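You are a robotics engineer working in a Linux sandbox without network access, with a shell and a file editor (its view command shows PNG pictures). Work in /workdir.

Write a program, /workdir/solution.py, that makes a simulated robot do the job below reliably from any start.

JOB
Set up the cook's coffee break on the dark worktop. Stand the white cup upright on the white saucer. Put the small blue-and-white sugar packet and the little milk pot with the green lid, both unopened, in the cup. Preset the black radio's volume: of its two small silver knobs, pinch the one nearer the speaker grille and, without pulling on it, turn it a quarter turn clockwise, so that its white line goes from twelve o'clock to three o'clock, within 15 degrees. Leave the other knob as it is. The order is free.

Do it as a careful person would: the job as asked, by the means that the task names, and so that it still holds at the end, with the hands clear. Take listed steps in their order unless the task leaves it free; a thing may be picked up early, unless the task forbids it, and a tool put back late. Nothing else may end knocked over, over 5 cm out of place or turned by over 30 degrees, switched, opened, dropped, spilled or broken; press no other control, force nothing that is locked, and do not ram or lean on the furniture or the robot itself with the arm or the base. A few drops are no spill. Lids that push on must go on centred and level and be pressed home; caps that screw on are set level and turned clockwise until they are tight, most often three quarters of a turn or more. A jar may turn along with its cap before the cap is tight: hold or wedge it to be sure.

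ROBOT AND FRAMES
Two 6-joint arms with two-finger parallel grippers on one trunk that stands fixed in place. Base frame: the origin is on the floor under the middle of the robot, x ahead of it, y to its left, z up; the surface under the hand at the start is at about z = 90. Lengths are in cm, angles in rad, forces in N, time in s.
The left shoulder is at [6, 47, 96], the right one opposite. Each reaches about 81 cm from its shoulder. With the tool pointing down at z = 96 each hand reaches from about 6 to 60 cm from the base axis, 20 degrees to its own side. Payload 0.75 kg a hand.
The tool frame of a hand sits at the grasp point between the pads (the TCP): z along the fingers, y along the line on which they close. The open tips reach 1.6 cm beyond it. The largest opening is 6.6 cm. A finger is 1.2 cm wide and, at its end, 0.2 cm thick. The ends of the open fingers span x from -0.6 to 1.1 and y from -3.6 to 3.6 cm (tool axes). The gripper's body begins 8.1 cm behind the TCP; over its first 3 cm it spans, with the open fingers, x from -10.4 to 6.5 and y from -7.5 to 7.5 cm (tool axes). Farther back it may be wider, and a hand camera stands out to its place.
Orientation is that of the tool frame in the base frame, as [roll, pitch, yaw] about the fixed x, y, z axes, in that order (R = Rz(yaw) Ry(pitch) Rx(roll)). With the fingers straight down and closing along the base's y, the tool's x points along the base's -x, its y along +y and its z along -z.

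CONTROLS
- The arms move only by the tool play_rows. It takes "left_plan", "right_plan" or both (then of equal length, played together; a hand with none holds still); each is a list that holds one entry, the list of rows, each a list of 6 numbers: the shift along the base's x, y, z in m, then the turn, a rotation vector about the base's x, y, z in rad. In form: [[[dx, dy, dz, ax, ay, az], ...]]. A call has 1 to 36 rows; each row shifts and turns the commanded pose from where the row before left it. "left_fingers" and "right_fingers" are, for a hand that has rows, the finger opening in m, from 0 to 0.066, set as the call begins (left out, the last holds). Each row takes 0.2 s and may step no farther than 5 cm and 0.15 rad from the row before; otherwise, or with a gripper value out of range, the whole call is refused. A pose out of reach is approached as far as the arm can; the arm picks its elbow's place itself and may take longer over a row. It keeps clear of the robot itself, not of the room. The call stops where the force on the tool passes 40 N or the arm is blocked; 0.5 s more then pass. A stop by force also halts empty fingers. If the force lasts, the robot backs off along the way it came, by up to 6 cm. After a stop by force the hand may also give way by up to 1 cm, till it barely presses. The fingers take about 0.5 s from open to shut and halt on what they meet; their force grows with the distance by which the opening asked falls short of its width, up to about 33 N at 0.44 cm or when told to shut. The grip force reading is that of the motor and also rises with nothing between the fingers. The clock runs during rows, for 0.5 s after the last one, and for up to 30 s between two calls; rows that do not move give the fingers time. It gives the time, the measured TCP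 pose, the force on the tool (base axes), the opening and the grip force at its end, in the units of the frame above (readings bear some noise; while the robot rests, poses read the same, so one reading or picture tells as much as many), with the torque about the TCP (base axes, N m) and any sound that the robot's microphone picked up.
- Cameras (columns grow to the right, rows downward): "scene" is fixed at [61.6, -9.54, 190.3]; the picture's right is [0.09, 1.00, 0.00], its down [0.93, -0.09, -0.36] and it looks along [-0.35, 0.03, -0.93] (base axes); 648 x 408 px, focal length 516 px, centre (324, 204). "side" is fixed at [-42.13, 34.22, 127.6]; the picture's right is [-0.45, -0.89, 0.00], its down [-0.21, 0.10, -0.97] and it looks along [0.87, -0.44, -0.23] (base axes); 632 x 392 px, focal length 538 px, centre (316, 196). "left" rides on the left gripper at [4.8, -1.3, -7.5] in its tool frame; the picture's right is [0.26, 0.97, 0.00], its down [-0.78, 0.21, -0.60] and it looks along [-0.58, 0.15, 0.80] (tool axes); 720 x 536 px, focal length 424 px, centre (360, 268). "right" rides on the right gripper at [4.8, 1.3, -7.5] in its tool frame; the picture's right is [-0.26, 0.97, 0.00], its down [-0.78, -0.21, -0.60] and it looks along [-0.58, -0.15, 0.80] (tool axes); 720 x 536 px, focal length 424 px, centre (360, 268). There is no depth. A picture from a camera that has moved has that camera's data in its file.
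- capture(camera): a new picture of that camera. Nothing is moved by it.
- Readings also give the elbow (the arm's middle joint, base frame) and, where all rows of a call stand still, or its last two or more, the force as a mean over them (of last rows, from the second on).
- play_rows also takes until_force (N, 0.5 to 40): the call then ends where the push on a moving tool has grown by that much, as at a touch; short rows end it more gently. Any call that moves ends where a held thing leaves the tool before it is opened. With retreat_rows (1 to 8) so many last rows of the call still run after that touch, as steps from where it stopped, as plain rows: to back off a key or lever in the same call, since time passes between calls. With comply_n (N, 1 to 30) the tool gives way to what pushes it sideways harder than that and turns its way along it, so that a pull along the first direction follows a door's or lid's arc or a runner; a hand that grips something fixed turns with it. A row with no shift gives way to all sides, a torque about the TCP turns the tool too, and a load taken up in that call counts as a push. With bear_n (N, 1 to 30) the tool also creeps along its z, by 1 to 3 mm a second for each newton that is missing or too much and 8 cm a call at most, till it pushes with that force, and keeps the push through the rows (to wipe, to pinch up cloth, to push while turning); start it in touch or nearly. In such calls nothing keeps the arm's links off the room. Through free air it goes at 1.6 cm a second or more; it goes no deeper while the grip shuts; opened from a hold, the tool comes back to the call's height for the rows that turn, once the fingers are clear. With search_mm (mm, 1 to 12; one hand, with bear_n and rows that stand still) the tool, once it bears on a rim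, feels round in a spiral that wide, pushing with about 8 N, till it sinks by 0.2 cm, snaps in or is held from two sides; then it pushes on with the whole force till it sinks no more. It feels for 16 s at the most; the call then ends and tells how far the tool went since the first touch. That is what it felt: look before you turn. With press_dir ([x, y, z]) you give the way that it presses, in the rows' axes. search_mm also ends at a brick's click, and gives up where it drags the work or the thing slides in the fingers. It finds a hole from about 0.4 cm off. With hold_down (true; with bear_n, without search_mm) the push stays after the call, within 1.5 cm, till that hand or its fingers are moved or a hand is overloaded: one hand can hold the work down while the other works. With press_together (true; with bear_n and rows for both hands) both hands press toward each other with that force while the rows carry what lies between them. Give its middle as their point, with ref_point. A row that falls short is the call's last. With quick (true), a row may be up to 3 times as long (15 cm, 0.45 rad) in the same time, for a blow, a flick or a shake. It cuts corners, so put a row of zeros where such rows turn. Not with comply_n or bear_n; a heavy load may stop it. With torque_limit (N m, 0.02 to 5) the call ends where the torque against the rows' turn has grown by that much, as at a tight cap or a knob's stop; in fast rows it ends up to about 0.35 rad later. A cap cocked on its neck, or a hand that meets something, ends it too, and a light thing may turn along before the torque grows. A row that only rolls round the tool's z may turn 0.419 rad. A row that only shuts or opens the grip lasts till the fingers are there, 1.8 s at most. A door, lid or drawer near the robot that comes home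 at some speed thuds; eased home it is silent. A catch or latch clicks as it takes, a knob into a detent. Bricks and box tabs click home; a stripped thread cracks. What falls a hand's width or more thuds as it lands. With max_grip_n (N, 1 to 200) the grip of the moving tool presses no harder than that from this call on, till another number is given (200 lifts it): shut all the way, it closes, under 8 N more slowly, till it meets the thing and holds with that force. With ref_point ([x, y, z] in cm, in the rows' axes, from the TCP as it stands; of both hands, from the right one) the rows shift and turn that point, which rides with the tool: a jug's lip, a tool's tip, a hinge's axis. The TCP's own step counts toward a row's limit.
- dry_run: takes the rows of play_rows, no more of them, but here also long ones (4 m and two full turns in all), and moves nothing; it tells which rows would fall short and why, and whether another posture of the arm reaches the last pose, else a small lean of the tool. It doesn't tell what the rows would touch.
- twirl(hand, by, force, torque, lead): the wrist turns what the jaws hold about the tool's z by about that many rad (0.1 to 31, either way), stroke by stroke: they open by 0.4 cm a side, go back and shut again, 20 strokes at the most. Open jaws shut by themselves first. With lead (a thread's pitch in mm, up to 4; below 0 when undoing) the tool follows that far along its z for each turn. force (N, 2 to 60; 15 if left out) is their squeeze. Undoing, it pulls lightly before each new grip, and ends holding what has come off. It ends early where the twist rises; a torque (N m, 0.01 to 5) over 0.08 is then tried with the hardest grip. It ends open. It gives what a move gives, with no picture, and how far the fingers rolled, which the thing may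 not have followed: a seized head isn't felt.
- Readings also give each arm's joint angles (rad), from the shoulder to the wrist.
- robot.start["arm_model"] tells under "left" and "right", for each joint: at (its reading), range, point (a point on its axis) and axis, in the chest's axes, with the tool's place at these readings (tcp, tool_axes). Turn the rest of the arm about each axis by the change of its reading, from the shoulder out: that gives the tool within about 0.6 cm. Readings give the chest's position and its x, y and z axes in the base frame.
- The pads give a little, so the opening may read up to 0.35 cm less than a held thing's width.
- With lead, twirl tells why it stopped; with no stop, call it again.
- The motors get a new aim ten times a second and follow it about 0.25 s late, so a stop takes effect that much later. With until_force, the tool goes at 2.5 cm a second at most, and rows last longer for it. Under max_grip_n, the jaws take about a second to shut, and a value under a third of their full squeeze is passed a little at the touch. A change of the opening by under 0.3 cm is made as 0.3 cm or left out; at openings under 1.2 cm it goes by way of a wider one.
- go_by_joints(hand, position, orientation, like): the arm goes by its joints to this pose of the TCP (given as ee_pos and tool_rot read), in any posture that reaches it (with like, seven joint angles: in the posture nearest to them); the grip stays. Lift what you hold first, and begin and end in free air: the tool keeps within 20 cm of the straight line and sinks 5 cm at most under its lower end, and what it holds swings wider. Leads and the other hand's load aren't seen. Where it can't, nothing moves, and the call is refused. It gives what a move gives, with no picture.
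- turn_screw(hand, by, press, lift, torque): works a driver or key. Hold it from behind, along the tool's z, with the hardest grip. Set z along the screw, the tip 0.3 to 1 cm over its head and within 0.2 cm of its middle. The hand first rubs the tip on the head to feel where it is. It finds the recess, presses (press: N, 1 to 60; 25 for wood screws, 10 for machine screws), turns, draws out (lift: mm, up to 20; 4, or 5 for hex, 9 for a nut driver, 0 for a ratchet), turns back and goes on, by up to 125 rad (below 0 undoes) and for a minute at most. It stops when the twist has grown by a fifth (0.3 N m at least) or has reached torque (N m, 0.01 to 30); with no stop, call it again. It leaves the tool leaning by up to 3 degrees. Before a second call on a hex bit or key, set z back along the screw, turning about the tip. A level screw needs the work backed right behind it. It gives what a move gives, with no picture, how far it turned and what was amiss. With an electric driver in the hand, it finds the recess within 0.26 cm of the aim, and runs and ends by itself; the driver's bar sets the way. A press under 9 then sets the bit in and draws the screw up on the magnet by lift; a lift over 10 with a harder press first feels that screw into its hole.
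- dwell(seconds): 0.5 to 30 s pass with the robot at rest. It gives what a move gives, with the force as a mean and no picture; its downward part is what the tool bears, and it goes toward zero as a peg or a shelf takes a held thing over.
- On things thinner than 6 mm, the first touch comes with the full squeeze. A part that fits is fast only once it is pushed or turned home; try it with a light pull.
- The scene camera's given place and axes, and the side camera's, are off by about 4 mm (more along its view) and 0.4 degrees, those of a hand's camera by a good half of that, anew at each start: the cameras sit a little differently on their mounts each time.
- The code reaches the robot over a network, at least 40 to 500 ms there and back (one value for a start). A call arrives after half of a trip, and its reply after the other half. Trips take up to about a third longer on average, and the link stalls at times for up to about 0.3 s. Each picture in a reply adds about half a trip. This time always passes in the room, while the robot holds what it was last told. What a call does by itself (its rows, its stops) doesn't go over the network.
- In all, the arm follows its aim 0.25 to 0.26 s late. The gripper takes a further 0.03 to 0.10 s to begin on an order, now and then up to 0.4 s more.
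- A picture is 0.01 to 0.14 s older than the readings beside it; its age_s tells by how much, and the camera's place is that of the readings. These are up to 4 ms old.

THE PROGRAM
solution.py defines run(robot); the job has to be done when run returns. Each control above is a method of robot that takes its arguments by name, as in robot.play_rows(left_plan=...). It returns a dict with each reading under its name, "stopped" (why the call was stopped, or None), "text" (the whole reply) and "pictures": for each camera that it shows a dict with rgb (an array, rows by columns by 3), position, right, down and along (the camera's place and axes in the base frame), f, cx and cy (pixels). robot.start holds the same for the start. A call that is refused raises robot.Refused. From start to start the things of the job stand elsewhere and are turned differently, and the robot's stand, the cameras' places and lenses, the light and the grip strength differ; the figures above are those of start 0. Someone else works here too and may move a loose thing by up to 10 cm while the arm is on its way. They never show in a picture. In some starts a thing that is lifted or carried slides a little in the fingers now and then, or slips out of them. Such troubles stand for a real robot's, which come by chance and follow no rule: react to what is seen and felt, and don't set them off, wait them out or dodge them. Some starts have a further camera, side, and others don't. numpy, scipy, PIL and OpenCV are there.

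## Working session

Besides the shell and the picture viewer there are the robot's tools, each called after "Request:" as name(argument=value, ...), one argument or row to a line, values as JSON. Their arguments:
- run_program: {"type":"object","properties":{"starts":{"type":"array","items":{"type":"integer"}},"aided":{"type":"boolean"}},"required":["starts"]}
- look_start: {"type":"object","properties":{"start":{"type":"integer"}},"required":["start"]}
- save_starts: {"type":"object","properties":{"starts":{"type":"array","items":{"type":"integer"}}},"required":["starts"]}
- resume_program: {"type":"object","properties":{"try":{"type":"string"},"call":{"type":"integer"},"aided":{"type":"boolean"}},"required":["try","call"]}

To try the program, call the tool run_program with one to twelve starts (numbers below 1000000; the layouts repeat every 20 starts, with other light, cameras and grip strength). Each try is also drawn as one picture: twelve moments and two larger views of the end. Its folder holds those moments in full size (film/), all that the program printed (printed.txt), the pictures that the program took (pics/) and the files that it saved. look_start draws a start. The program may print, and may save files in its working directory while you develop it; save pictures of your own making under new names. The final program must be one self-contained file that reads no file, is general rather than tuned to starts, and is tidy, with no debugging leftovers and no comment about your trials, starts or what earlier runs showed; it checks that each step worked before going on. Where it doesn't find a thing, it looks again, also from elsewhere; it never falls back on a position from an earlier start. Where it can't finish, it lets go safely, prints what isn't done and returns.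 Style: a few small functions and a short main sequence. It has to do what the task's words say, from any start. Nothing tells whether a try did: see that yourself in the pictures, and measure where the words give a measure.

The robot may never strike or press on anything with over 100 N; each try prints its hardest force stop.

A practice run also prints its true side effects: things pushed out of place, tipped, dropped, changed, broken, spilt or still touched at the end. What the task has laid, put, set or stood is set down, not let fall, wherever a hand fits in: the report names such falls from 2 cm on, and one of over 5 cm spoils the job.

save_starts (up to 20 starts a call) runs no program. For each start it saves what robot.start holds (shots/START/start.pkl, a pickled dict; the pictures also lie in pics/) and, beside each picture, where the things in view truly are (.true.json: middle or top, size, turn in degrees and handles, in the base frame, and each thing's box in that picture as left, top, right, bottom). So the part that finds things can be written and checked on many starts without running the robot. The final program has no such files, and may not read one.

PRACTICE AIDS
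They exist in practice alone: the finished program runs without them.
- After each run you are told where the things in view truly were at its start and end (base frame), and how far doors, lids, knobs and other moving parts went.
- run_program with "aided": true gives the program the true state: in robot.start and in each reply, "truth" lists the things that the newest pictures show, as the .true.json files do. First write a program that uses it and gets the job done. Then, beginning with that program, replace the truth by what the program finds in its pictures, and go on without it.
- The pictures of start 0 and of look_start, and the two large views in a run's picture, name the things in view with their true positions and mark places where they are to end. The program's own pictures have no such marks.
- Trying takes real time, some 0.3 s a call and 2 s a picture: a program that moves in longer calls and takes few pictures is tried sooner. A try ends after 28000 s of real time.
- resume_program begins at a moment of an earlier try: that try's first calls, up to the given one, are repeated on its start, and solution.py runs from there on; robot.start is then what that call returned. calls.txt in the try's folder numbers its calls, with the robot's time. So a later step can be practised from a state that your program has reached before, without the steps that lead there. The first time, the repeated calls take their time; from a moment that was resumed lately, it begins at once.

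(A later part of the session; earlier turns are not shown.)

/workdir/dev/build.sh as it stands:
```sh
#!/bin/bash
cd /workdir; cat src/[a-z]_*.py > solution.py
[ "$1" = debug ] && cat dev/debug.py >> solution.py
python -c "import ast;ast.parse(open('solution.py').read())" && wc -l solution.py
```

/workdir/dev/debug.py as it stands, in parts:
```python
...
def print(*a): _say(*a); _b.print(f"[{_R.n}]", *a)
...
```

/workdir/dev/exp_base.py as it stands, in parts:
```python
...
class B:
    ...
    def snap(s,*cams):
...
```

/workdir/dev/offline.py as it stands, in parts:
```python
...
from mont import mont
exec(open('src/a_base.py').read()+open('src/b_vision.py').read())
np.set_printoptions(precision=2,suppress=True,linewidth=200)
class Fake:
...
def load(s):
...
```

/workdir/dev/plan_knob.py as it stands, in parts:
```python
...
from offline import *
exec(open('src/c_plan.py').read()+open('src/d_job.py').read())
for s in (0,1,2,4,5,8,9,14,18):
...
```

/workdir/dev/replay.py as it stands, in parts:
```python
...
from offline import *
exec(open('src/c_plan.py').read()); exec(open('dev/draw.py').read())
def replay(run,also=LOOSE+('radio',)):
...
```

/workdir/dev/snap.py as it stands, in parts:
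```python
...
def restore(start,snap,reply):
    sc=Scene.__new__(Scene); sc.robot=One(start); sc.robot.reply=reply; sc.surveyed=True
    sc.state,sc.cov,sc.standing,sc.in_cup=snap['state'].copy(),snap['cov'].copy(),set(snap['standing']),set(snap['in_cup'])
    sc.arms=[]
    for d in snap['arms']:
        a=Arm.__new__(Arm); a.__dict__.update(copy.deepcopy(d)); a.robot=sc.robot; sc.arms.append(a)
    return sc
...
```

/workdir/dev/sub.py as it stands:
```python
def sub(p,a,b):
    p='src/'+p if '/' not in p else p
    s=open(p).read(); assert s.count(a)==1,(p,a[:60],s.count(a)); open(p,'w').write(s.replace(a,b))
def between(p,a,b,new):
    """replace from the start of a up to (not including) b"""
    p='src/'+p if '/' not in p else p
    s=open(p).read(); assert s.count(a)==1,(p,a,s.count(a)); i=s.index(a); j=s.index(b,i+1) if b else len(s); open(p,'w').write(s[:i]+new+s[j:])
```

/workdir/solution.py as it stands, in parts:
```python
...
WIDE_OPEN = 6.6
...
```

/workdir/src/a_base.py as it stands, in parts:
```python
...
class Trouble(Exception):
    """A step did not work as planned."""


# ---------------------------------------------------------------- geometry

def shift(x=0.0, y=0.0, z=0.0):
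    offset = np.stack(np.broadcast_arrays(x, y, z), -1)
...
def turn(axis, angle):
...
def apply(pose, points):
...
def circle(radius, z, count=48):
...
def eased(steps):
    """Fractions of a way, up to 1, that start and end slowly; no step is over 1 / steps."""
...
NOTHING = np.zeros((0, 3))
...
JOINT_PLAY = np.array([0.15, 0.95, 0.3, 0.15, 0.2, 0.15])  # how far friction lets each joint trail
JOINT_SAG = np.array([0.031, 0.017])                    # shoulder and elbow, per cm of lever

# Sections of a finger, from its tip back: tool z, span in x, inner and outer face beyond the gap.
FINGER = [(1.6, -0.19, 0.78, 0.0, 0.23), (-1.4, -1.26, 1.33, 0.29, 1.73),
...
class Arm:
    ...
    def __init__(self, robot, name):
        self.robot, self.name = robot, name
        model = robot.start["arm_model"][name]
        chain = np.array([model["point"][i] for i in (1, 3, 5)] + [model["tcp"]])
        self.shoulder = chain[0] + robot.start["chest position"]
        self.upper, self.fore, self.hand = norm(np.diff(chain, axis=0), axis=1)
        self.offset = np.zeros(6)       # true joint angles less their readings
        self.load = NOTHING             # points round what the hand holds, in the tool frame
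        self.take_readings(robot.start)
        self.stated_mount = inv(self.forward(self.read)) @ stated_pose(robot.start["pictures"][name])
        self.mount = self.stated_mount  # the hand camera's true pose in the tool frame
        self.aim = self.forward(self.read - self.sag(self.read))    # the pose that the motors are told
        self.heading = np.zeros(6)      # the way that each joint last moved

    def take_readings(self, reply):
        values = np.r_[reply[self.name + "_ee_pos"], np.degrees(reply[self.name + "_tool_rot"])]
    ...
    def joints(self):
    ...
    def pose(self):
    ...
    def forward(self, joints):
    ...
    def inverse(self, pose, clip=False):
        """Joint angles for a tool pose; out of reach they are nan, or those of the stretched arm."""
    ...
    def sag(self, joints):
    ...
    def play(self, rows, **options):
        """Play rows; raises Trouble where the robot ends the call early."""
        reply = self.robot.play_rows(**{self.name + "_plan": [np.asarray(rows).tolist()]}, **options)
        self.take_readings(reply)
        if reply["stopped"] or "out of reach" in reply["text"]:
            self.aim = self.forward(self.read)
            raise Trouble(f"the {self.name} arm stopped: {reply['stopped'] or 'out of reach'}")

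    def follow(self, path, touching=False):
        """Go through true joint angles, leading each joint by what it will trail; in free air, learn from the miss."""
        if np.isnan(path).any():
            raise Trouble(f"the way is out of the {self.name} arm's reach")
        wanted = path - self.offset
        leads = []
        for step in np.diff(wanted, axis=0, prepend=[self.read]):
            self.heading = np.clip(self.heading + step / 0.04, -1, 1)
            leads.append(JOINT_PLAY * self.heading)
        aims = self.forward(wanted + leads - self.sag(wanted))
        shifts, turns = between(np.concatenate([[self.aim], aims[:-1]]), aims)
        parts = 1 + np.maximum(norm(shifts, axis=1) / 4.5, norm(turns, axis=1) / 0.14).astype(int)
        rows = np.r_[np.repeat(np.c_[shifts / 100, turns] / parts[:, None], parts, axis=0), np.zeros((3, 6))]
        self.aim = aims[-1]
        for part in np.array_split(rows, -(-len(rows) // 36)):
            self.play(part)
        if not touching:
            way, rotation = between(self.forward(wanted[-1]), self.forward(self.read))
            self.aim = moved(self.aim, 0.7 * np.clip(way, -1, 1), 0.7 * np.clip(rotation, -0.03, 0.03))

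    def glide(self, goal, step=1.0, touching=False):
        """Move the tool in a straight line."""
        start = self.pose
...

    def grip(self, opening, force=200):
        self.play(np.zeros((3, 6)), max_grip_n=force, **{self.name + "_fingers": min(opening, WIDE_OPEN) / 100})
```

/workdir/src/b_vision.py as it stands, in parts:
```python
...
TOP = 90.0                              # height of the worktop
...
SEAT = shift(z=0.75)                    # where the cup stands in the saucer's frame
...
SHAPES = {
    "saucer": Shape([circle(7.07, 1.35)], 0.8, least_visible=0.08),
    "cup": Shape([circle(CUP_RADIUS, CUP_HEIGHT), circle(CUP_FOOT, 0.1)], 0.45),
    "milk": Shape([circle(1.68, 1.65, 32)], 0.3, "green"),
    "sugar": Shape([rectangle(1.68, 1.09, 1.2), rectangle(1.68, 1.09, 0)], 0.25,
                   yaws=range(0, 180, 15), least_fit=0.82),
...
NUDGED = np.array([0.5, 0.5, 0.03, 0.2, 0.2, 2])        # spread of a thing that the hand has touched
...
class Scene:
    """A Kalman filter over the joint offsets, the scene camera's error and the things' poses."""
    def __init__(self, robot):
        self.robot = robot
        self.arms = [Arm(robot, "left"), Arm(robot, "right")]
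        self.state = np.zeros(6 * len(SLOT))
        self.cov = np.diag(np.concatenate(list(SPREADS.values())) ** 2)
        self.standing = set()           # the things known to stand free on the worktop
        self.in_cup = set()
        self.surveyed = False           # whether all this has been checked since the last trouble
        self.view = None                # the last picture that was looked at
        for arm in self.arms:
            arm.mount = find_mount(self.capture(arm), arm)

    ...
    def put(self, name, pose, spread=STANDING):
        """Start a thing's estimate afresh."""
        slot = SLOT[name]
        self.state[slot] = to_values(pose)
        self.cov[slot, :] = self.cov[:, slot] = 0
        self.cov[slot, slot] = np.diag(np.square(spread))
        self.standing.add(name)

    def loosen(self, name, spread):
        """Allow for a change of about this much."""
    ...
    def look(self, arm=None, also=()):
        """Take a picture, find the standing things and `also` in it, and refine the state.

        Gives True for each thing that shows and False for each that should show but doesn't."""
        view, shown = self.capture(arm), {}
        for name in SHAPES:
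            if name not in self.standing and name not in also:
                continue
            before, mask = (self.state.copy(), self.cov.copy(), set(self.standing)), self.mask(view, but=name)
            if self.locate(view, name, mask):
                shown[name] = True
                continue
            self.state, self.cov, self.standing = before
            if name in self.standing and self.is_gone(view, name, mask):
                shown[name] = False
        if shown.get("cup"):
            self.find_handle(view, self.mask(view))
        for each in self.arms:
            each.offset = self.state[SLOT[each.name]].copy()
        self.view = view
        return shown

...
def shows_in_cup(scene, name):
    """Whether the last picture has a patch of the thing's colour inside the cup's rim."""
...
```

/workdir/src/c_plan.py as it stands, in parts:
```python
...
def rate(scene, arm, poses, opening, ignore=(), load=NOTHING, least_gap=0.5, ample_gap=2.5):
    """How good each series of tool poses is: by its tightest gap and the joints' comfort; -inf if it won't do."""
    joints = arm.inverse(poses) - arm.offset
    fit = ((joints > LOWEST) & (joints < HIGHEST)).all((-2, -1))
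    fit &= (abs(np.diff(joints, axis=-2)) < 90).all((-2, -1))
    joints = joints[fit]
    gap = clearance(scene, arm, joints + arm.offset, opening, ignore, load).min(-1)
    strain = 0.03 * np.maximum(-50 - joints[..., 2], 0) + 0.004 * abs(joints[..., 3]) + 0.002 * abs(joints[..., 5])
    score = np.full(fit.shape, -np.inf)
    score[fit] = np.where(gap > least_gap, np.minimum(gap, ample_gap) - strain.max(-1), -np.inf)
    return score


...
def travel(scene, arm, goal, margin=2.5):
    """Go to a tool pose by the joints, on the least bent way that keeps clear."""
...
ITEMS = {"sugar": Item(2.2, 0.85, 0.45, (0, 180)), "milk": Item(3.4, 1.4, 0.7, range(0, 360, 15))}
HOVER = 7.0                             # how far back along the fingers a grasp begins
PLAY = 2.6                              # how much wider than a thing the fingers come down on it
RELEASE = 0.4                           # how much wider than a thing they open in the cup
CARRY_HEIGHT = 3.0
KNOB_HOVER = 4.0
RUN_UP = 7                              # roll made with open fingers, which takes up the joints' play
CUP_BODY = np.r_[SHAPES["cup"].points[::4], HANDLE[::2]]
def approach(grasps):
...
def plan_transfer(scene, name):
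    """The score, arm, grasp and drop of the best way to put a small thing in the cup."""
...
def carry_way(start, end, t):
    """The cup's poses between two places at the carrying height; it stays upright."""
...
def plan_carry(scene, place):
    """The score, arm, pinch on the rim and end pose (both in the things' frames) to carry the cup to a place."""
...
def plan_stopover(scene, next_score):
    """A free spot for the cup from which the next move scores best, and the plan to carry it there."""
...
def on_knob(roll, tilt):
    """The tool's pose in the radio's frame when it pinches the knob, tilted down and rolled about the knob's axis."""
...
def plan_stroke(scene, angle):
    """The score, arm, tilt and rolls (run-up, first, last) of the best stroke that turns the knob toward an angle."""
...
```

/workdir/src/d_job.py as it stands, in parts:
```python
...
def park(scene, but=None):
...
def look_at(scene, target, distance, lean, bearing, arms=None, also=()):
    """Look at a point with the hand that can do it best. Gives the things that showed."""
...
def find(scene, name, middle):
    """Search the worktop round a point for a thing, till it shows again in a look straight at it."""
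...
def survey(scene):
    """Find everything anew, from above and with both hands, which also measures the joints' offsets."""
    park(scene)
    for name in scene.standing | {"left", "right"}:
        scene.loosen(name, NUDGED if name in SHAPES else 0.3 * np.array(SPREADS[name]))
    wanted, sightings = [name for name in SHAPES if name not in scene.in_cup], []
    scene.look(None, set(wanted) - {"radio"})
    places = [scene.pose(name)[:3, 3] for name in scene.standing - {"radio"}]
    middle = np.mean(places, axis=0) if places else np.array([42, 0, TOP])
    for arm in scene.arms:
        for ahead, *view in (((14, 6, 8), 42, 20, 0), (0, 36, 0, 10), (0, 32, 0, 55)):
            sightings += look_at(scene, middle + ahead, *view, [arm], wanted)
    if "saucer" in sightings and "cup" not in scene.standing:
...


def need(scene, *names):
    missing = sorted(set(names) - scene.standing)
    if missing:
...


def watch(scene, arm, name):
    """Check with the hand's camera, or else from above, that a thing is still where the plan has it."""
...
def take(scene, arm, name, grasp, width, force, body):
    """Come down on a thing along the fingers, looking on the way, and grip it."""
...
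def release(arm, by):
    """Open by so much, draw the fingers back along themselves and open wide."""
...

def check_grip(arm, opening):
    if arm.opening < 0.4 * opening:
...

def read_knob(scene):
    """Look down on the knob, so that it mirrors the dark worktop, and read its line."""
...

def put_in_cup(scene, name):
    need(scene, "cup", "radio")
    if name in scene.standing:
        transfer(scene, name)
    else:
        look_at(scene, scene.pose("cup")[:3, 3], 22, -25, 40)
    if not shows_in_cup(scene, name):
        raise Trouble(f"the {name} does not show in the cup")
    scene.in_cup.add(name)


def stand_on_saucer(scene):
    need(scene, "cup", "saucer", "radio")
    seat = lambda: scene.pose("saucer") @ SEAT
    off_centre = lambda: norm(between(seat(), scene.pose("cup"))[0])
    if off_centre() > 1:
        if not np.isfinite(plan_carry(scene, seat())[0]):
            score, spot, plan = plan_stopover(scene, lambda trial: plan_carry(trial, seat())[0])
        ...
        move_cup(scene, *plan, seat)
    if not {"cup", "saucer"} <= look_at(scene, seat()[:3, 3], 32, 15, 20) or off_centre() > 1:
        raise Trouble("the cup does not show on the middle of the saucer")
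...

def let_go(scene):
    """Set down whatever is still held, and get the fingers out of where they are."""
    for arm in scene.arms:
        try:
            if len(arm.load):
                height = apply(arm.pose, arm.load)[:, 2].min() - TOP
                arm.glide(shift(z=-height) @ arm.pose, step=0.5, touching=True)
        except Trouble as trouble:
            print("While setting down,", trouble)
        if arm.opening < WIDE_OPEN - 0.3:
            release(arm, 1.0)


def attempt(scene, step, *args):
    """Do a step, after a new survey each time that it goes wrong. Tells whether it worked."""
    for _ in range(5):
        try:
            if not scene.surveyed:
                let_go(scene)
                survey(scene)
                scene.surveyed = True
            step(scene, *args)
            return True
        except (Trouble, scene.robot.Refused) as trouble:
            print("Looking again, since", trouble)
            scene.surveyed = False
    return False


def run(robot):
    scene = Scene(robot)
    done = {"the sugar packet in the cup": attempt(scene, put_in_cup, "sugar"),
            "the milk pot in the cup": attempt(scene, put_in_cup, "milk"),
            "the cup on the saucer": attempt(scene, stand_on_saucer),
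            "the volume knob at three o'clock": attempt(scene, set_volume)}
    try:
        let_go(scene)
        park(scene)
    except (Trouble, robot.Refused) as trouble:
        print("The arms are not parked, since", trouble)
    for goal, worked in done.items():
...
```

```bash
cd /workdir
python - <<'E'
import sys; sys.path.insert(0,'dev')
from sub import *
A,P,J='a_base.py','c_plan.py','d_job.py'
sub(A,'''    """A step did not work as planned."""
''','''    """A step did not work as planned."""


class Overload(Trouble):
    """The force reading has stopped a move."""
''')
sub(A,'''JOINT_SAG = np.array([0.031, 0.017])                    # shoulder and elbow, per cm of lever
''','''JOINT_SAG = np.array([0.031, 0.017])                    # shoulder and elbow, per cm of lever
STRETCHED = -45                                         # elbow angle from which friction reads as a large force
''')
sub(A,'''            self.aim = self.forward(self.read)
            raise Trouble(f"the {self.name} arm stopped: {reply['stopped'] or 'out of reach'}")
''','''            self.aim = self.forward(self.read - self.sag(self.read))
            why = reply["stopped"] or "out of reach"
            raise (Overload if "force" in why else Trouble)(f"the {self.name} arm did not finish a move ({why})")
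''')
sub(A,'def follow(self, path, touching=False):','def follow(self, path, touching=False, tries=5):')
sub(A,'''        for part in np.array_split(rows, -(-len(rows) // 36)):
            self.play(part)
''','''        try:
            for part in np.array_split(rows, -(-len(rows) // 36)):
                self.play(part)
        except Overload:
            if self.read[2] > STRETCHED or not tries:
                raise
            return self.follow(path[norm(path - self.joints, axis=1).argmin():], touching, tries - 1)
''')
sub(A,'''    def grip(self, opening''','''    def lower(self, goal):
        """Go down toward a pose in small steps, till what the hand holds has landed; it may have slid lower."""
        self.glide(shift(z=2.3) @ goal)
        for step in shift(z=np.arange(1.8, -1.3, -0.5)) @ goal:
            before = self.pose[2, 3]
            self.glide(step, touching=True)
            if self.pose[2, 3] > max(before - 0.2, step[2, 3] + 0.4):
                return

    def grip(self, opening''')
sub(P,'''    strain = 0.03 * np.maximum(-50 - joints[..., 2], 0) + 0.004 * abs(joints[..., 3]) + 0.002 * abs(joints[..., 5])
''','''    stretch = np.maximum(STRETCHED - joints[..., 2], 0)
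    strain = (stretch / 15) ** 4 + 0.02 * stretch + 0.004 * abs(joints[..., 3]) + 0.002 * abs(joints[..., 5])
''')
sub(P,'CARRY_HEIGHT = 3.0\n','CARRY_HEIGHT = 4.0                      # clears the saucer\'s rim even if the cup slides to the fingertips\n')
between(J,'def check_grip(','def read_knob(','''def check_grip(arm):
    """Give the fingers time to shut, and see that there is still something between them."""
    arm.play(np.zeros((6, 6)))
    if arm.opening < 0.15:
        arm.load = NOTHING
        raise Trouble("what the hand held has slipped out")


def carry(arm, pinch, end):
    """Lift the pinched cup and carry it level to over its end pose."""
    start = arm.pose @ inv(pinch)
    arm.glide(carry_way(start, end, np.zeros(1))[0] @ pinch, step=0.6)
    arm.follow(arm.inverse(carry_way(start, end, eased(norm(between(start, end)[0]) / 2 + 3)) @ pinch))
    check_grip(arm)


def set_down(scene, arm, pinch, end):
    arm.lower(end @ pinch)
    scene.put("cup", end, NUDGED)
    release(arm, 1.4)


def move_cup(scene, arm, pinch, end, place):
    """Carry the cup by its rim to `place()`; if that goes wrong, back to where it stood."""
    take(scene, arm, "cup", pinch, 0.35, 200, CUP_BODY)
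    origin = scene.pose("cup")
    pinch = inv(origin) @ arm.pose
    try:
        carry(arm, pinch, place() @ end)
        watch(scene, arm, "saucer")
    except Trouble:
        check_grip(arm)
        carry(arm, pinch, origin)
        set_down(scene, arm, pinch, origin)
        raise
    set_down(scene, arm, pinch, place() @ end)
    scene.look(arm)


def prepare(scene, plan):
    """Make a plan; if it is awkward, and much easier with the cup elsewhere, move the cup there first."""
    score, *details = plan(scene)
    if score < 1.5:
        better, spot, carrying = plan_stopover(scene, lambda trial: plan(trial)[0])
        if better > score + 3:
            move_cup(scene, *carrying[1:], lambda: spot)
            score, *details = plan(scene)
    if not np.isfinite(score):
        raise Trouble("no arm has the room and the reach")
    return details


def drop_in_cup(scene, arm, drop):
    """Lower the held thing into the cup."""
    arm.glide(arm.pose @ shift(z=-HOVER), step=1.5)
    travel(scene, arm, scene.pose("cup") @ drop @ shift(z=-HOVER - 1))
    watch(scene, arm, "cup")
    check_grip(arm)
    arm.glide(scene.pose("cup") @ drop @ shift(z=-4.5))
    watch(scene, arm, "cup")
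    arm.glide(scene.pose("cup") @ drop, touching=True)
    release(arm, RELEASE + 0.2)
    scene.loosen("cup", NUDGED)


def transfer(scene, name):
    """Pick a small thing up and put it in the cup; if that goes wrong, back where it was."""
    arm, grasp, drop = prepare(scene, lambda trial: plan_transfer(trial, name))
    take(scene, arm, name, grasp, ITEMS[name].width, 6, np.r_[circle(2.1, 1.8, 8), circle(2.1, 0, 8)])
    origin = arm.pose
    try:
        drop_in_cup(scene, arm, drop)
    except Trouble:
        check_grip(arm)
        if len(arm.load):
            travel(scene, arm, origin @ shift(z=-HOVER))
            arm.glide(origin, touching=True)
            release(arm, PLAY)
        raise
    scene.look(arm)


''')
between(J,'''        if not np.isfinite(plan_carry(scene, seat())[0]):''','''    if not {"cup", "saucer"}''','''        move_cup(scene, *prepare(scene, lambda trial: plan_carry(trial, seat())), seat)
''')
sub(J,'''                height = apply(arm.pose, arm.load)[:, 2].min() - TOP
                arm.glide(shift(z=-height) @ arm.pose, step=0.5, touching=True)
''','''                arm.lower(shift(z=TOP - apply(arm.pose, arm.load)[:, 2].min()) @ arm.pose)
''')
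E
cat > dev/plan_test.py <<'E'
import sys; sys.path.insert(0,'dev')
from offline import *
from multiprocessing import Pool
exec(open('src/c_plan.py').read()+open('src/d_job.py').read())
tl=lambda g: f'{np.degrees(np.arccos(-g[2,2])):.0f}'
def job(s):
    d,T=load(s); sc=Scene(Fake(d))
    for n,p in T.items(): sc.put(n,shift(*p[:3])@turn('z',p[3]))
    t=time.time(); out=[]; el=lambda a,p: f'{a.inverse(p)[...,2].min():.0f}'
    def prep(plan):
        sco=plan(sc)[0]
        if sco<1.5:
            b,spot,c=plan_stopover(sc,lambda tr:plan(tr)[0])
            out.append(f'[{sco:.1f} '+(f'{"GO" if b>sco+3 else "no"} {b:.1f} {spot[:2,3].round()} {c[1].name[0]}{c[0]:.1f}]' if spot is not None else ']'))
            if b>sco+3: sc.put('cup',spot@c[3])
        return plan(sc)
    for n in ITEMS:
        sco,a,g,dp=prep(lambda tr:plan_transfer(tr,n))
        out.append(f'{n[0]}{a.name[0]}{sco:.1f}({tl(g)},{tl(dp)},{el(a,approach(np.array([sc.pose(n)@g,sc.pose("cup")@dp])))})'); sc.standing.remove(n)
    seat=sc.pose('saucer')@SEAT; c=prep(lambda tr:plan_carry(tr,seat))
    out.append(f'c{c[1].name[0]}{c[0]:.1f}({tl(c[2])},{el(c[1],shift(z=3.5)@np.array([sc.pose("cup"),seat@c[3]])@c[2])})'); sc.put('cup',seat@c[3])
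    k=plan_stroke(sc,90); out.append(f'k{k[1].name[0]}{k[0]:.1f}({k[3][2]-k[3][1]},{el(k[1],sc.pose("radio")@on_knob(k[3],k[2]))})')
    return f"{s} {' '.join(out).replace('-inf','X')} {time.time()-t:.0f}s"
with Pool(2) as p: print('\n'.join(p.map(job,range(int(sys.argv[1]),int(sys.argv[2])),1)))
E
OMP_NUM_THREADS=1 python dev/plan_test.py 0 20
```

```text
0 sl4.7(0,8,-31) ml4.2(15,0,-41) cl2.1(36,-58) kl3.1(48,-37) 1s
1 sr3.2(8,24,-49) ml3.8(8,0,-54) cr3.6(27,-46) kr2.7(48,-49) 1s
2 sr4.1(23,0,-34) mr4.4(8,0,-41) cr4.3(10,-31) kr3.0(48,-9) 3s
3 sl4.4(0,8,-27) ml4.7(0,0,-34) cl3.6(16,-52) kl3.1(48,-37) 1s
4 sl4.6(0,8,-37) ml2.8(30,0,-19) cl3.5(27,-49) kl3.1(48,-34) 1s
5 [X GO 5.6 [33. 18.] l3.8] sl3.7(30,8,-52) ml4.8(8,0,-45) [X GO 6.4 [33.  0.] l4.3] cr4.2(10,-35) kr3.1(48,-35) 71s
6 sl3.3(8,8,-26) ml4.5(8,0,-41) cl3.6(27,-43) kl3.1(48,-34) 1s
7 sr3.5(0,24,-40) [1.1 GO 5.9 [39. 21.] l4.3] ml3.7(30,0,-38) [X GO 6.3 [39.  0.] l4.2] cr4.2(10,-41) kr2.0(32,-37) 72s
8 sr3.5(0,16,-54) mr4.4(0,16,-46) cr4.2(10,-42) kr3.0(48,-21) 1s
9 [X GO 5.3 [38. -3.] r3.2] sr3.7(23,8,-52) mr4.4(0,16,-38) cr4.3(10,-42) kr3.1(48,-32) 9s
10 sl4.7(0,8,-21) ml4.1(8,0,-20) cl3.7(16,-54) kl3.1(48,-37) 2s
11 sr3.1(30,16,-50) mr1.8(23,16,-52) cr4.2(10,-43) kr3.1(48,-35) 2s
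12 sr2.8(0,24,-57) mr2.2(8,24,-61) cr3.6(27,-47) kr1.9(32,-39) 1s
13 sl4.7(0,8,-21) ml5.0(0,0,-40) cl2.4(36,-56) kl3.1(48,-37) 1s
14 sl4.6(0,0,-43) ml2.2(15,0,-47) cr2.1(36,-56) kr2.5(32,-51) 1s
15 sr3.4(0,24,-48) mr3.3(8,24,-51) cr3.6(27,-43) kr2.7(32,-35) 1s
16 sr3.9(0,16,-52) mr4.1(0,24,-37) cr4.1(10,-45) kr3.0(48,-21) 2s
17 sr4.1(0,16,-46) mr3.7(8,16,-51) cr4.2(10,-42) kr3.1(48,-35) 2s
18 sr4.4(0,8,-48) mr4.5(0,8,-50) cr4.3(10,-40) kr2.9(48,-14) 2s
19 [1.2 GO 6.3 [32.  3.] l4.2] sr4.2(0,16,-45) mr3.6(15,16,-50) cr4.2(10,-41) kr3.1(48,-35) 35s
```

```bash
cd /workdir; python - <<'E'
import sys; sys.path.insert(0,'dev')
from sub import *
V,J='b_vision.py','d_job.py'
sub(V,'''        self.in_cup = set()
''','''        self.sightings = dict.fromkeys(SHAPES, 0)   # how often each has shown at its present place
        self.in_cup = set()
''')
sub(V,'''        self.standing.add(name)
''','''        self.standing.add(name)
        self.sightings[name] = 0
''')
sub(V,'''                shown[name] = True
''','''                shown[name] = True
                self.sightings[name] += 1
''')
between(J,'''    wanted, sightings =''','def need(','''    scene.sightings = dict.fromkeys(SHAPES, 0)
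    scene.look(None, set(SHAPES) - {"radio"})
    places = [scene.pose(name)[:3, 3] for name in scene.standing - {"radio"}]
    middle = np.mean(places, axis=0) if places else np.array([42, 0, TOP])
    for arm in scene.arms:
        for ahead, *view in (((14, 6, 8), 42, 20, 0), (0, 36, 0, 10), (0, 32, 0, 55)):
            look_at(scene, middle + ahead, *view, [arm], SHAPES)
    if "saucer" in scene.standing and "cup" not in scene.standing:
        scene.put("cup", scene.pose("saucer") @ SEAT)
    for name in reversed(SHAPES):
        if scene.sightings[name] >= 3:
            scene.in_cup.discard(name)
        elif name in scene.in_cup:
            scene.standing.discard(name)
        else:
            find(scene, name, middle)
    scene.surveyed = True


''')
sub(J,'''        raise
    scene.look(arm)


def read_knob''','''        raise
    scene.in_cup.add(name)
    scene.look(arm)


def read_knob''')
between(J,'def put_in_cup(','def stand_on_saucer(','''def put_in_cup(scene, name):
    if name in scene.in_cup:
        return
    need(scene, "cup", "radio")
    if name in scene.standing:
        transfer(scene, name)
    else:
        look_at(scene, scene.pose("cup")[:3, 3], 22, -25, 40)
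    if not shows_in_cup(scene, name):
        raise Trouble(f"the {name} does not show in the cup")
    scene.in_cup.add(name)


''')
between(J,'def let_go(',None,'''def let_go(scene):
    """Set down whatever is still held, and get the fingers out of where they are."""
    for arm in scene.arms:
        try:
            if len(arm.load):
                arm.lower(shift(z=TOP - apply(arm.pose, arm.load)[:, 2].min()) @ arm.pose)
            if arm.opening < WIDE_OPEN - 0.3:
                release(arm, 1.0)
        except Trouble as trouble:
            print("While letting go,", trouble)
            arm.load = NOTHING
            arm.grip(WIDE_OPEN)


def attempt(scene, step, *args):
    """Do a step, after a new survey each time that it goes wrong. Tells whether it worked."""
    for _ in range(4):
        try:
            if not scene.surveyed:
                let_go(scene)
                survey(scene)
            step(scene, *args)
            return True
        except (Trouble, scene.robot.Refused) as trouble:
            print("Looking again, since", trouble)
            scene.surveyed = False
    return False


def run(robot):
    scene = Scene(robot)
    for _ in range(2):      # the second round checks that everything still holds, and mends what doesn't
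        done = {"the sugar packet in the cup": attempt(scene, put_in_cup, "sugar"),
                "the milk pot in the cup": attempt(scene, put_in_cup, "milk"),
                "the cup on the saucer": attempt(scene, stand_on_saucer),
                "the volume knob at three o'clock": attempt(scene, set_volume)}
    try:
        let_go(scene)
        park(scene)
    except (Trouble, robot.Refused) as trouble:
        print("The arms are not parked, since", trouble)
    undone = [goal for goal, worked in done.items() if not worked]
    print("Not done: " + "; ".join(undone) if undone else "The coffee break is set up.")
''')
sub('dev/snap.py','sc.surveyed=True','sc.surveyed=True; sc.sightings=dict.fromkeys(SHAPES,0)')
E
dev/build.sh debug; python -m pyflakes solution.py 2>/dev/null | head
```

```text
1168 solution.py
```

Request:
run_program(
  starts=[34,28,27,32,37,38],
  aided=true,
)

```text
start 34: the program ran to its end; ended at 400 s after 158 calls; force stops 0; side effects: none; picture: runs/014_start34/film.png
truly, at the start (base frame, cm): coffee cup middle [40.3, 12.8, 93.3], turned -3.0 degrees; saucer by the waffle iron middle [41.9, -21.2, 90.9], turned 139.0 degrees; sugar cube pack middle [32.8, 3.9, 90.6], turned -127.0 degrees; milk portion middle [49.9, 9.2, 90.8], turned 98.0 degrees; radio volume knob middle [54.1, -0.2, 95.6], turned to 0.0 degrees (shut 0.0, open 270.0); radio tuning knob middle [54.1, -4.9, 95.6], turned to 0.0 degrees (shut 0.0, open 270.0); radio middle [59.2, 5.0, 99.6], turned -90.0 degrees; far cupboard left drawer middle [46.0, 24.5, 76.4], slid to 0.0 (shut 0.0, open 39.0); radio cord middle [61.3, -12.4, 91.3]
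truly, at the end (base frame, cm): coffee cup middle [43.6, -21.2, 94.1], turned 5.0 degrees; saucer by the waffle iron middle [41.9, -21.2, 90.9], turned 139.0 degrees; sugar cube pack middle [41.9, -21.2, 92.0], turned -57.0 degrees; milk portion middle [42.2, -21.8, 93.4], turned -114.0 degrees; radio volume knob middle [54.0, -0.2, 95.6], turned to 90.3 degrees (shut 0.0, open 270.0); kettle switch middle [57.9, -36.0, 93.8], turned to 0.0 degrees (shut 0.0, open 14.0); far cupboard right drawer middle [46.0, -34.1, 76.4], slid to 0.0 (shut 0.0, open 39.0); kettle lid middle [68.9, -37.3, 111.5], turned to -0.0 degrees (shut 0.0, open 82.0)
truly, parts that move: radio volume knob turns from 0 (shut) to 270 (open) degrees: 0 at the start, 0 to 90.3 on the way, 90.3 at the end; radio tuning knob turns from 0 (shut) to 270 (open) degrees: 0 at the start, 0 to 0 on the way, 0 at the end; far cupboard left drawer slides from 0 (shut) to 390 (open) mm: 0 at the start, 0 to 0 on the way, 0 at the end; kettle switch turns from 0 (shut) to 14 (open) degrees: 0 at the start, 0 to 0 on the way, 0 at the end; far cupboard right drawer slides from 0 (shut) to 390 (open) mm: 0 at the start, 0 to 0 on the way, 0 at the end; kettle lid turns from 0 (shut) to 82 (open) degrees: -0 at the start, -0 to -0 on the way, -0 at the end
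[158] The coffee break is set up.

start 28: the program ran to its end; ended at 682 s after 224 calls; force stops 0; side effects: none; picture: runs/014_start28/film.png
truly, at the start (base frame, cm): coffee cup middle [37.9, -1.5, 93.3], turned 171.0 degrees; saucer by the waffle iron middle [39.0, -35.5, 90.9], turned 56.0 degrees; sugar cube pack middle [46.0, -12.1, 90.6], turned 179.0 degrees; milk portion middle [40.6, -14.6, 90.8], turned 109.0 degrees; radio volume knob middle [54.1, -15.2, 95.6], turned to 0.0 degrees (shut 0.0, open 270.0); radio tuning knob middle [54.1, -19.9, 95.6], turned to 0.0 degrees (shut 0.0, open 270.0); radio middle [59.2, -10.0, 99.6], turned -90.0 degrees; radio cord middle [61.3, -27.4, 91.3]; kettle switch middle [57.9, -51.0, 93.8], turned to 0.0 degrees (shut 0.0, open 14.0)
truly, at the end (base frame, cm): coffee cup middle [37.5, -35.2, 94.1], turned 170.0 degrees; saucer by the waffle iron middle [39.0, -35.5, 90.9], turned 56.0 degrees; sugar cube pack middle [52.4, -12.4, 90.6], turned 179.0 degrees; milk portion middle [39.2, -36.0, 92.2], turned 100.0 degrees; radio volume knob middle [54.1, -15.2, 95.6], turned to 90.7 degrees (shut 0.0, open 270.0); kettle switch middle [57.9, -51.0, 93.8], turned to 0.0 degrees (shut 0.0, open 14.0); far cupboard right drawer middle [46.0, -49.1, 76.4], slid to 0.0 (shut 0.0, open 39.0); radio tuning knob middle [54.1, -19.9, 95.6], turned to 0.0 degrees (shut 0.0, open 270.0); kettle lid middle [68.9, -52.4, 111.5], turned to -0.0 degrees (shut 0.0, open 82.0); kettle middle [67.2, -54.6, 101.4], turned -125.0 degrees
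truly, parts that move: radio volume knob turns from 0 (shut) to 270 (open) degrees: 0 at the start, 0 to 90.7 on the way, 90.7 at the end; radio tuning knob turns from 0 (shut) to 270 (open) degrees: 0 at the start, 0 to 0 on the way, 0 at the end; kettle switch turns from 0 (shut) to 14 (open) degrees: 0 at the start, 0 to 0 on the way, 0 at the end; far cupboard right drawer slides from 0 (shut) to 390 (open) mm: 0 at the start, 0 to 0 on the way, 0 at the end; kettle lid turns from 0 (shut) to 82 (open) degrees: -0 at the start, -0 to -0 on the way, -0 at the end; far cupboard left drawer slides from 0 (shut) to 390 (open) mm: 0 at the start, 0 to 0 on the way, 0 at the end
[22] Looking again, since the sugar is not where it was
[41] Looking again, since no arm has the room and the reach
[56] Looking again, since no arm has the room and the reach
[71] Looking again, since no arm has the room and the reach
[159] Looking again, since no arm has the room and the reach
[174] Looking again, since no arm has the room and the reach
[189] Looking again, since no arm has the room and the reach
[204] Looking again, since no arm has the room and the reach
[224] Not done: the sugar packet in the cup

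start 27: the program ran to its end; ended at 537 s after 208 calls; force stops 0; side effects: none; picture: runs/014_start27/film.png
truly, at the start (base frame, cm): coffee cup middle [35.5, 6.1, 93.3], turned 91.0 degrees; saucer by the waffle iron middle [40.4, -24.3, 90.9], turned 40.0 degrees; sugar cube pack middle [32.1, -6.3, 90.6], turned 74.0 degrees; milk portion middle [49.5, 3.6, 90.8], turned 153.0 degrees; radio volume knob middle [54.1, -10.2, 95.6], turned to 0.0 degrees (shut 0.0, open 270.0); radio tuning knob middle [54.1, -14.9, 95.6], turned to 0.0 degrees (shut 0.0, open 270.0); radio middle [59.2, -5.0, 99.6], turned -90.0 degrees; far cupboard left drawer middle [46.0, 14.5, 76.4], slid to 0.0 (shut 0.0, open 39.0); radio cord middle [61.3, -22.4, 91.3]
truly, at the end (base frame, cm): coffee cup middle [40.8, -22.7, 94.1], turned 82.0 degrees; saucer by the waffle iron middle [40.4, -24.3, 90.9], turned 40.0 degrees; sugar cube pack middle [40.7, -23.9, 92.0], turned 46.0 degrees; milk portion middle [40.4, -24.2, 93.4], turned 152.0 degrees; radio volume knob middle [54.1, -10.2, 95.6], turned to 90.5 degrees (shut 0.0, open 270.0); kettle switch middle [57.9, -46.0, 93.8], turned to 0.0 degrees (shut 0.0, open 14.0); far cupboard right drawer middle [46.0, -44.1, 76.4], slid to 0.0 (shut 0.0, open 39.0); kettle lid middle [68.9, -47.3, 111.5], turned to -0.0 degrees (shut 0.0, open 82.0); kettle middle [67.2, -49.6, 101.4], turned -125.0 degrees
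truly, parts that move: radio volume knob turns from 0 (shut) to 270 (open) degrees: 0 at the start, 0 to 90.5 on the way, 90.5 at the end; radio tuning knob turns from 0 (shut) to 270 (open) degrees: 0 at the start, 0 to 0 on the way, 0 at the end; far cupboard left drawer slides from 0 (shut) to 390 (open) mm: 0 at the start, 0 to 0 on the way, 0 at the end; kettle switch turns from 0 (shut) to 14 (open) degrees: 0 at the start, 0 to 0 on the way, 0 at the end; far cupboard right drawer slides from 0 (shut) to 390 (open) mm: 0 at the start, 0 to 0 on the way, 0 at the end; kettle lid turns from 0 (shut) to 82 (open) degrees: -0 at the start, -0 to -0 on the way, -0 at the end
[65] Looking again, since the milk is not where it was
[112] Looking again, since the grip on the cup missed
[208] The coffee break is set up.

start 32: the program ran to its end; ended at 260 s after 127 calls; force stops 0; side effects: none; picture: runs/014_start32/film.png
truly, at the start (base frame, cm): coffee cup middle [43.9, 4.4, 93.3], turned 11.0 degrees; saucer by the waffle iron middle [39.1, -22.4, 90.9], turned -58.0 degrees; sugar cube pack middle [33.0, -6.7, 90.6], turned 31.0 degrees; milk portion middle [42.0, -6.1, 90.8], turned -80.0 degrees; radio volume knob middle [54.1, -10.2, 95.6], turned to 0.0 degrees (shut 0.0, open 270.0); radio tuning knob middle [54.1, -14.9, 95.6], turned to 0.0 degrees (shut 0.0, open 270.0); radio middle [59.2, -5.0, 99.6], turned -90.0 degrees; radio cord middle [61.3, -22.4, 91.3]; kettle switch middle [57.9, -46.0, 93.8], turned to 0.0 degrees (shut 0.0, open 14.0)
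truly, at the end (base frame, cm): coffee cup middle [41.1, -22.0, 94.1], turned 7.0 degrees; saucer by the waffle iron middle [39.1, -22.4, 90.9], turned -58.0 degrees; sugar cube pack middle [39.2, -21.8, 92.0], turned 56.0 degrees; milk portion middle [40.0, -21.5, 93.4], turned -102.0 degrees; radio volume knob middle [54.1, -10.2, 95.6], turned to 90.0 degrees (shut 0.0, open 270.0); kettle switch middle [57.9, -46.0, 93.8], turned to 0.0 degrees (shut 0.0, open 14.0); far cupboard right drawer middle [46.0, -44.1, 76.4], slid to 0.0 (shut 0.0, open 39.0); kettle lid middle [68.9, -47.4, 111.5], turned to -0.0 degrees (shut 0.0, open 82.0); kettle middle [67.2, -49.6, 101.4], turned -125.0 degrees
truly, parts that move: radio volume knob turns from 0 (shut) to 270 (open) degrees: 0 at the start, 0 to 90.1 on the way, 90 at the end; radio tuning knob turns from 0 (shut) to 270 (open) degrees: 0 at the start, 0 to 0 on the way, 0 at the end; kettle switch turns from 0 (shut) to 14 (open) degrees: 0 at the start, 0 to 0 on the way, 0 at the end; far cupboard right drawer slides from 0 (shut) to 390 (open) mm: 0 at the start, 0 to 0 on the way, 0 at the end; kettle lid turns from 0 (shut) to 82 (open) degrees: -0 at the start, -0 to -0 on the way, -0 at the end; far cupboard left drawer slides from 0 (shut) to 390 (open) mm: 0 at the start, 0 to 0 on the way, 0 at the end
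[127] The coffee break is set up.

start 37: the program ran to its end; ended at 264 s after 115 calls; force stops 0; side effects: none; picture: runs/014_start37/film.png
truly, at the start (base frame, cm): coffee cup middle [34.8, 3.9, 93.3], turned 64.0 degrees; saucer by the waffle iron middle [36.7, -33.2, 90.9], turned 97.0 degrees; sugar cube pack middle [35.8, -9.3, 90.6], turned -74.0 degrees; milk portion middle [46.6, -8.5, 90.8], turned -99.0 degrees; radio volume knob middle [54.1, -10.2, 95.6], turned to 0.0 degrees (shut 0.0, open 270.0); radio tuning knob middle [54.1, -14.9, 95.6], turned to 0.0 degrees (shut 0.0, open 270.0); radio middle [59.2, -5.0, 99.6], turned -90.0 degrees; radio cord middle [61.3, -22.4, 91.3]
truly, at the end (base frame, cm): coffee cup middle [37.7, -31.7, 94.1], turned 66.0 degrees; saucer by the waffle iron middle [36.7, -33.2, 90.9], turned 97.0 degrees; sugar cube pack middle [37.5, -33.0, 92.0], turned -126.0 degrees; milk portion middle [37.3, -32.4, 93.4], turned 149.0 degrees; radio volume knob middle [54.1, -10.2, 95.6], turned to 89.9 degrees (shut 0.0, open 270.0); kettle switch middle [57.9, -46.0, 93.8], turned to 0.0 degrees (shut 0.0, open 14.0); far cupboard right drawer middle [46.0, -44.1, 76.4], slid to 0.0 (shut 0.0, open 39.0); kettle lid middle [68.9, -47.3, 111.5], turned to -0.0 degrees (shut 0.0, open 82.0); kettle middle [67.2, -49.6, 101.4], turned -125.0 degrees
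truly, parts that move: radio volume knob turns from 0 (shut) to 270 (open) degrees: 0 at the start, 0 to 91.6 on the way, 89.9 at the end; radio tuning knob turns from 0 (shut) to 270 (open) degrees: 0 at the start, 0 to 0 on the way, 0 at the end; kettle switch turns from 0 (shut) to 14 (open) degrees: 0 at the start, 0 to 0 on the way, 0 at the end; far cupboard right drawer slides from 0 (shut) to 390 (open) mm: 0 at the start, 0 to 0 on the way, 0 at the end; kettle lid turns from 0 (shut) to 82 (open) degrees: -0 at the start, -0 to -0 on the way, -0 at the end; far cupboard left drawer slides from 0 (shut) to 390 (open) mm: 0 at the start, 0 to 0 on the way, 0 at the end
[115] The coffee break is set up.

start 38: the program ran to its end; ended at 246 s after 115 calls; force stops 0; side effects: none; picture: runs/014_start38/film.png
truly, at the start (base frame, cm): coffee cup middle [37.3, -3.7, 93.3], turned 150.0 degrees; saucer by the waffle iron middle [39.7, -35.2, 90.9], turned 172.0 degrees; sugar cube pack middle [37.4, -17.8, 90.6], turned 163.0 degrees; milk portion middle [47.2, -17.3, 90.8], turned -28.0 degrees; radio volume knob middle [59.1, -20.2, 95.6], turned to 0.0 degrees (shut 0.0, open 270.0); radio tuning knob middle [59.1, -24.9, 95.6], turned to 0.0 degrees (shut 0.0, open 270.0); radio middle [64.2, -15.0, 99.6], turned -90.0 degrees
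truly, at the end (base frame, cm): coffee cup middle [38.6, -34.6, 94.1], turned 148.0 degrees; saucer by the waffle iron middle [39.7, -35.2, 90.9], turned 172.0 degrees; sugar cube pack middle [40.2, -35.3, 92.0], turned -144.0 degrees; milk portion middle [40.4, -35.3, 93.4], turned -35.0 degrees; radio volume knob middle [59.2, -20.2, 95.6], turned to 90.5 degrees (shut 0.0, open 270.0); kettle switch middle [62.9, -56.0, 93.8], turned to 0.0 degrees (shut 0.0, open 14.0); radio tuning knob middle [59.2, -24.9, 95.6], turned to 0.0 degrees (shut 0.0, open 270.0); far cupboard right drawer middle [51.0, -54.1, 76.4], slid to 0.0 (shut 0.0, open 39.0)
truly, parts that move: radio volume knob turns from 0 (shut) to 270 (open) degrees: 0 at the start, 0 to 90.5 on the way, 90.5 at the end; radio tuning knob turns from 0 (shut) to 270 (open) degrees: 0 at the start, 0 to 0 on the way, 0 at the end; kettle switch turns from 0 (shut) to 14 (open) degrees: 0 at the start, 0 to 0 on the way, 0 at the end; far cupboard right drawer slides from 0 (shut) to 390 (open) mm: 0 at the start, 0 to 0 on the way, 0 at the end; far cupboard left drawer slides from 0 (shut) to 390 (open) mm: 0 at the start, 0 to 0 on the way, 0 at the end; kettle lid turns from 0 (shut) to 82 (open) degrees: -0 at the start, -0 to -0 on the way, -0 at the end
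[115] The coffee break is set up.
```

```bash
cd /workdir; sed -n '/^\[6[0-5] /p;/^\[10[5-9] /p;/^\[11[0-5] /p' runs/014_start27/detail.txt | cut -c1-150; python dev/calls.py 014_start27 62 65 milk | grep cap; python dev/cupgrip.py 014; grep "glide lower" runs/014_start3[48]/detail.txt | cut -d' ' -f5-9 | tr '\n' ' '
```

```text
[60 160s] look move_cup: left sau[ 40.3 -24.3  -0.6] cup[35.2 14.7 94.6]
[62 165s] look watch: left mil[49.1  3.8  2.4]
[63 167s] grip take: left 6.0 -> 6.01
[64 170s] glide take: left off [ 0.04  0.14 -0.16] at [46.7  3.7 95.1]
[65 170s] look watch: left milk:GONE
[65 170s] Looking again, since the milk is not where it was
[107 291s] look watch: right cup[ 35.1  14.7 806. ]
[108 293s] grip take: right 3.0 -> 2.96
[109 296s] glide take: right off [-0.07 -0.01  0.1 ] at [35.9  9.8 98.6]
[110 296s] look watch: right cup[ 35.1  14.7 805.9]
[111 298s] glide settle: right off [0.05 0.06 0.09] at [37.1 11.5 95.7]
[112 300s] grip take: right 0.0 -> 0.86
[112 300s] Looking again, since the grip on the cup missed
[113 302s] grip release: right 1.9 -> 1.87
[114 305s] glide release: right off [-0.06 -0.01 -0.47] at [ 34.8   8.1 101.6]
[115 307s] grip release: right 6.6 -> 6.55
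62 cap left milk p[49.5, 3.6, 90.8]153/0
65 cap left milk p[44.1, 1.9, 90.8]152/0
014_start27 Fmax 34@141 q43 l tilt10 w[0.55, 0.55, 0.55, 0.55] z94.1 t1 q72 | r tilt36 w[0.78, 0.78, 0.78, 0.78, 0.78] z93.5 t3 q51
014_start28 Fmax 30@24 q38 r tilt10 w[0.62, 0.59, 0.59, 0.59] z93.9 t1 q66
014_start32 Fmax 31@52 q45 r tilt27 w[0.38, 0.3, 0.3, 0.3] z92.3 t3 q61
014_start34 Fmax 29@133 q48 l tilt10 w[0.32, 0.32, 0.32, 0.32] z94.0 t1 q96 | r tilt10 w[0.32, 0.32, 0.32, 0.32] z93.7 t0 q62
014_start37 Fmax 28@56 q57 r tilt10 w[0.62, 0.62, 0.59, 0.59] z94.1 t1 q65
014_start38 Fmax 27@7 q53 r tilt10 w[0.62, 0.59, 0.59, 0.59] z93.9 t1 q67
left off [ 0.14 -0.02 left off [ 0.05 -0.06 left off [ 0.08 -0.06 left off [ 0.02 -0.08 left off [ 0.02 -0.07 left off [ 0.03 -0.09 left off [ 0.09 -0.14 right off [0.06 0.03 0.21] right off [ 0.02  right off [-0.09  0.02 right off [-0.04  0.05 right off [-0.09 -0.02 -0.07] right off [0.02 0.02 0.26] right off [0.12 0.06 0.75] right off [ 0.12 -0.02 right off [ 0.03 -0.03 right off [ 0.07 -0.04 right off [ 0.08 -0.02 right off [0.04 0.03 0.08] right off [0.09 0.  right off [0.17 0.02 0.7 
```

```bash
cd /workdir; n=$(grep "take move_cup" runs/014_start32/detail.txt | sed 's/\[\([0-9]*\) .*/\1/'); python dev/calls.py 014_start32 $((n-2)) $((n+14)) "coffee cup" | cut -c1-130; python - <<E
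import pickle
start,log=pickle.load(open('runs/014_start32/log.pkl','rb'))
print([(r.get('right_gripper_force'),r['text'][-60:] if 'heard' in r['text'] else '') for n,kw,r,st in log[$n-1:$n+10] if n=='play_rows'])
E
python dev/show.py 0.66 014_start32:$((n-2)),$((n+4)),$((n+5)) >/dev/null
```

```text
60 r glide/settle 10 [44.2  0.4 96.4] F [-12.5 -16.6  -1.1] q [35. 61. 58.] w 3.0 
61 r glide/settle 5 [44.4  0.4 96.1] F [ -9.9 -12.9  -0.2] q [35. 61. 58.] w 3.0 
62 r grip/take/move_cup 3 [44.4  0.4 96.1] F [-10.4 -10.4  -0.2] q [35. 61. 58.] w 0.38 
63 r glide/carry 15 [44.2  0.5 99.8] F [-16.1 -20.2  -8.9] q [36. 53. 66.] w 0.3 
64 r carry/move_cup 29 [ 41.1 -25.9 100.1] F [12.4  6.8 -0.8] q [ -4. 110.  50.] w 0.3 
65 r check_grip/carry/move_cup 6 [ 41.  -25.9 100.1] F [12.1  6.9 -3. ] q [ -4. 111.  50.] w 0.3 
66 cap right coffee[40.9, -22.4, 96.0]7/3
67 cap scene coffee[40.9, -22.4, 96.0]7/3
68 r glide/lower 6 [ 41.1 -25.9  99.3] F [ 2.9 -0.5  5.7] q [ -4. 111.  48.] w 0.3 
69 r glide/lower 5 [ 41.1 -25.9  98.9] F [ 2.1 -0.2  4.1] q [ -3. 112.  48.] w 0.3 
70 r glide/lower 5 [ 41.1 -25.9  98.4] F [1.6 0.3 4.7] q [ -3. 113.  47.] w 0.3 
71 r glide/lower 5 [ 41.2 -25.7  98.2] F [1.4 0.9 7.8] q [ -3. 113.  46.] w 0.3 
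72 r glide/lower 6 [ 41.4 -25.6  98.1] F [ 4.5  0.6 14.3] q [ -3. 113.  44.] w 0.3 
73 r grip/release/set_down 3 [ 41.2 -25.7  97.4] F [ 1.5 -0.6  4.6] q [ -2. 114.  44.] w 1.71 
74 r glide/release 11 [ 39.  -28.1 104. ] F [ 1.4  2.5 -7.1] q [-12. 111.  56.] w 1.71 
75 r grip/release/set_down 3 [ 39.  -28.2 104.1] F [ 1.7  2.1 -6.7] q [-12. 111.  56.] w 6.61 
76 cap right coffee[41.1, -22.0, 94.1]7/0
[(32.7, ''), (32.8, ''), (32.7, ''), (33.1, ''), (33.4, ''), (33.1, ''), (33.2, ''), (33.2, ''), (33.1, '')]
```

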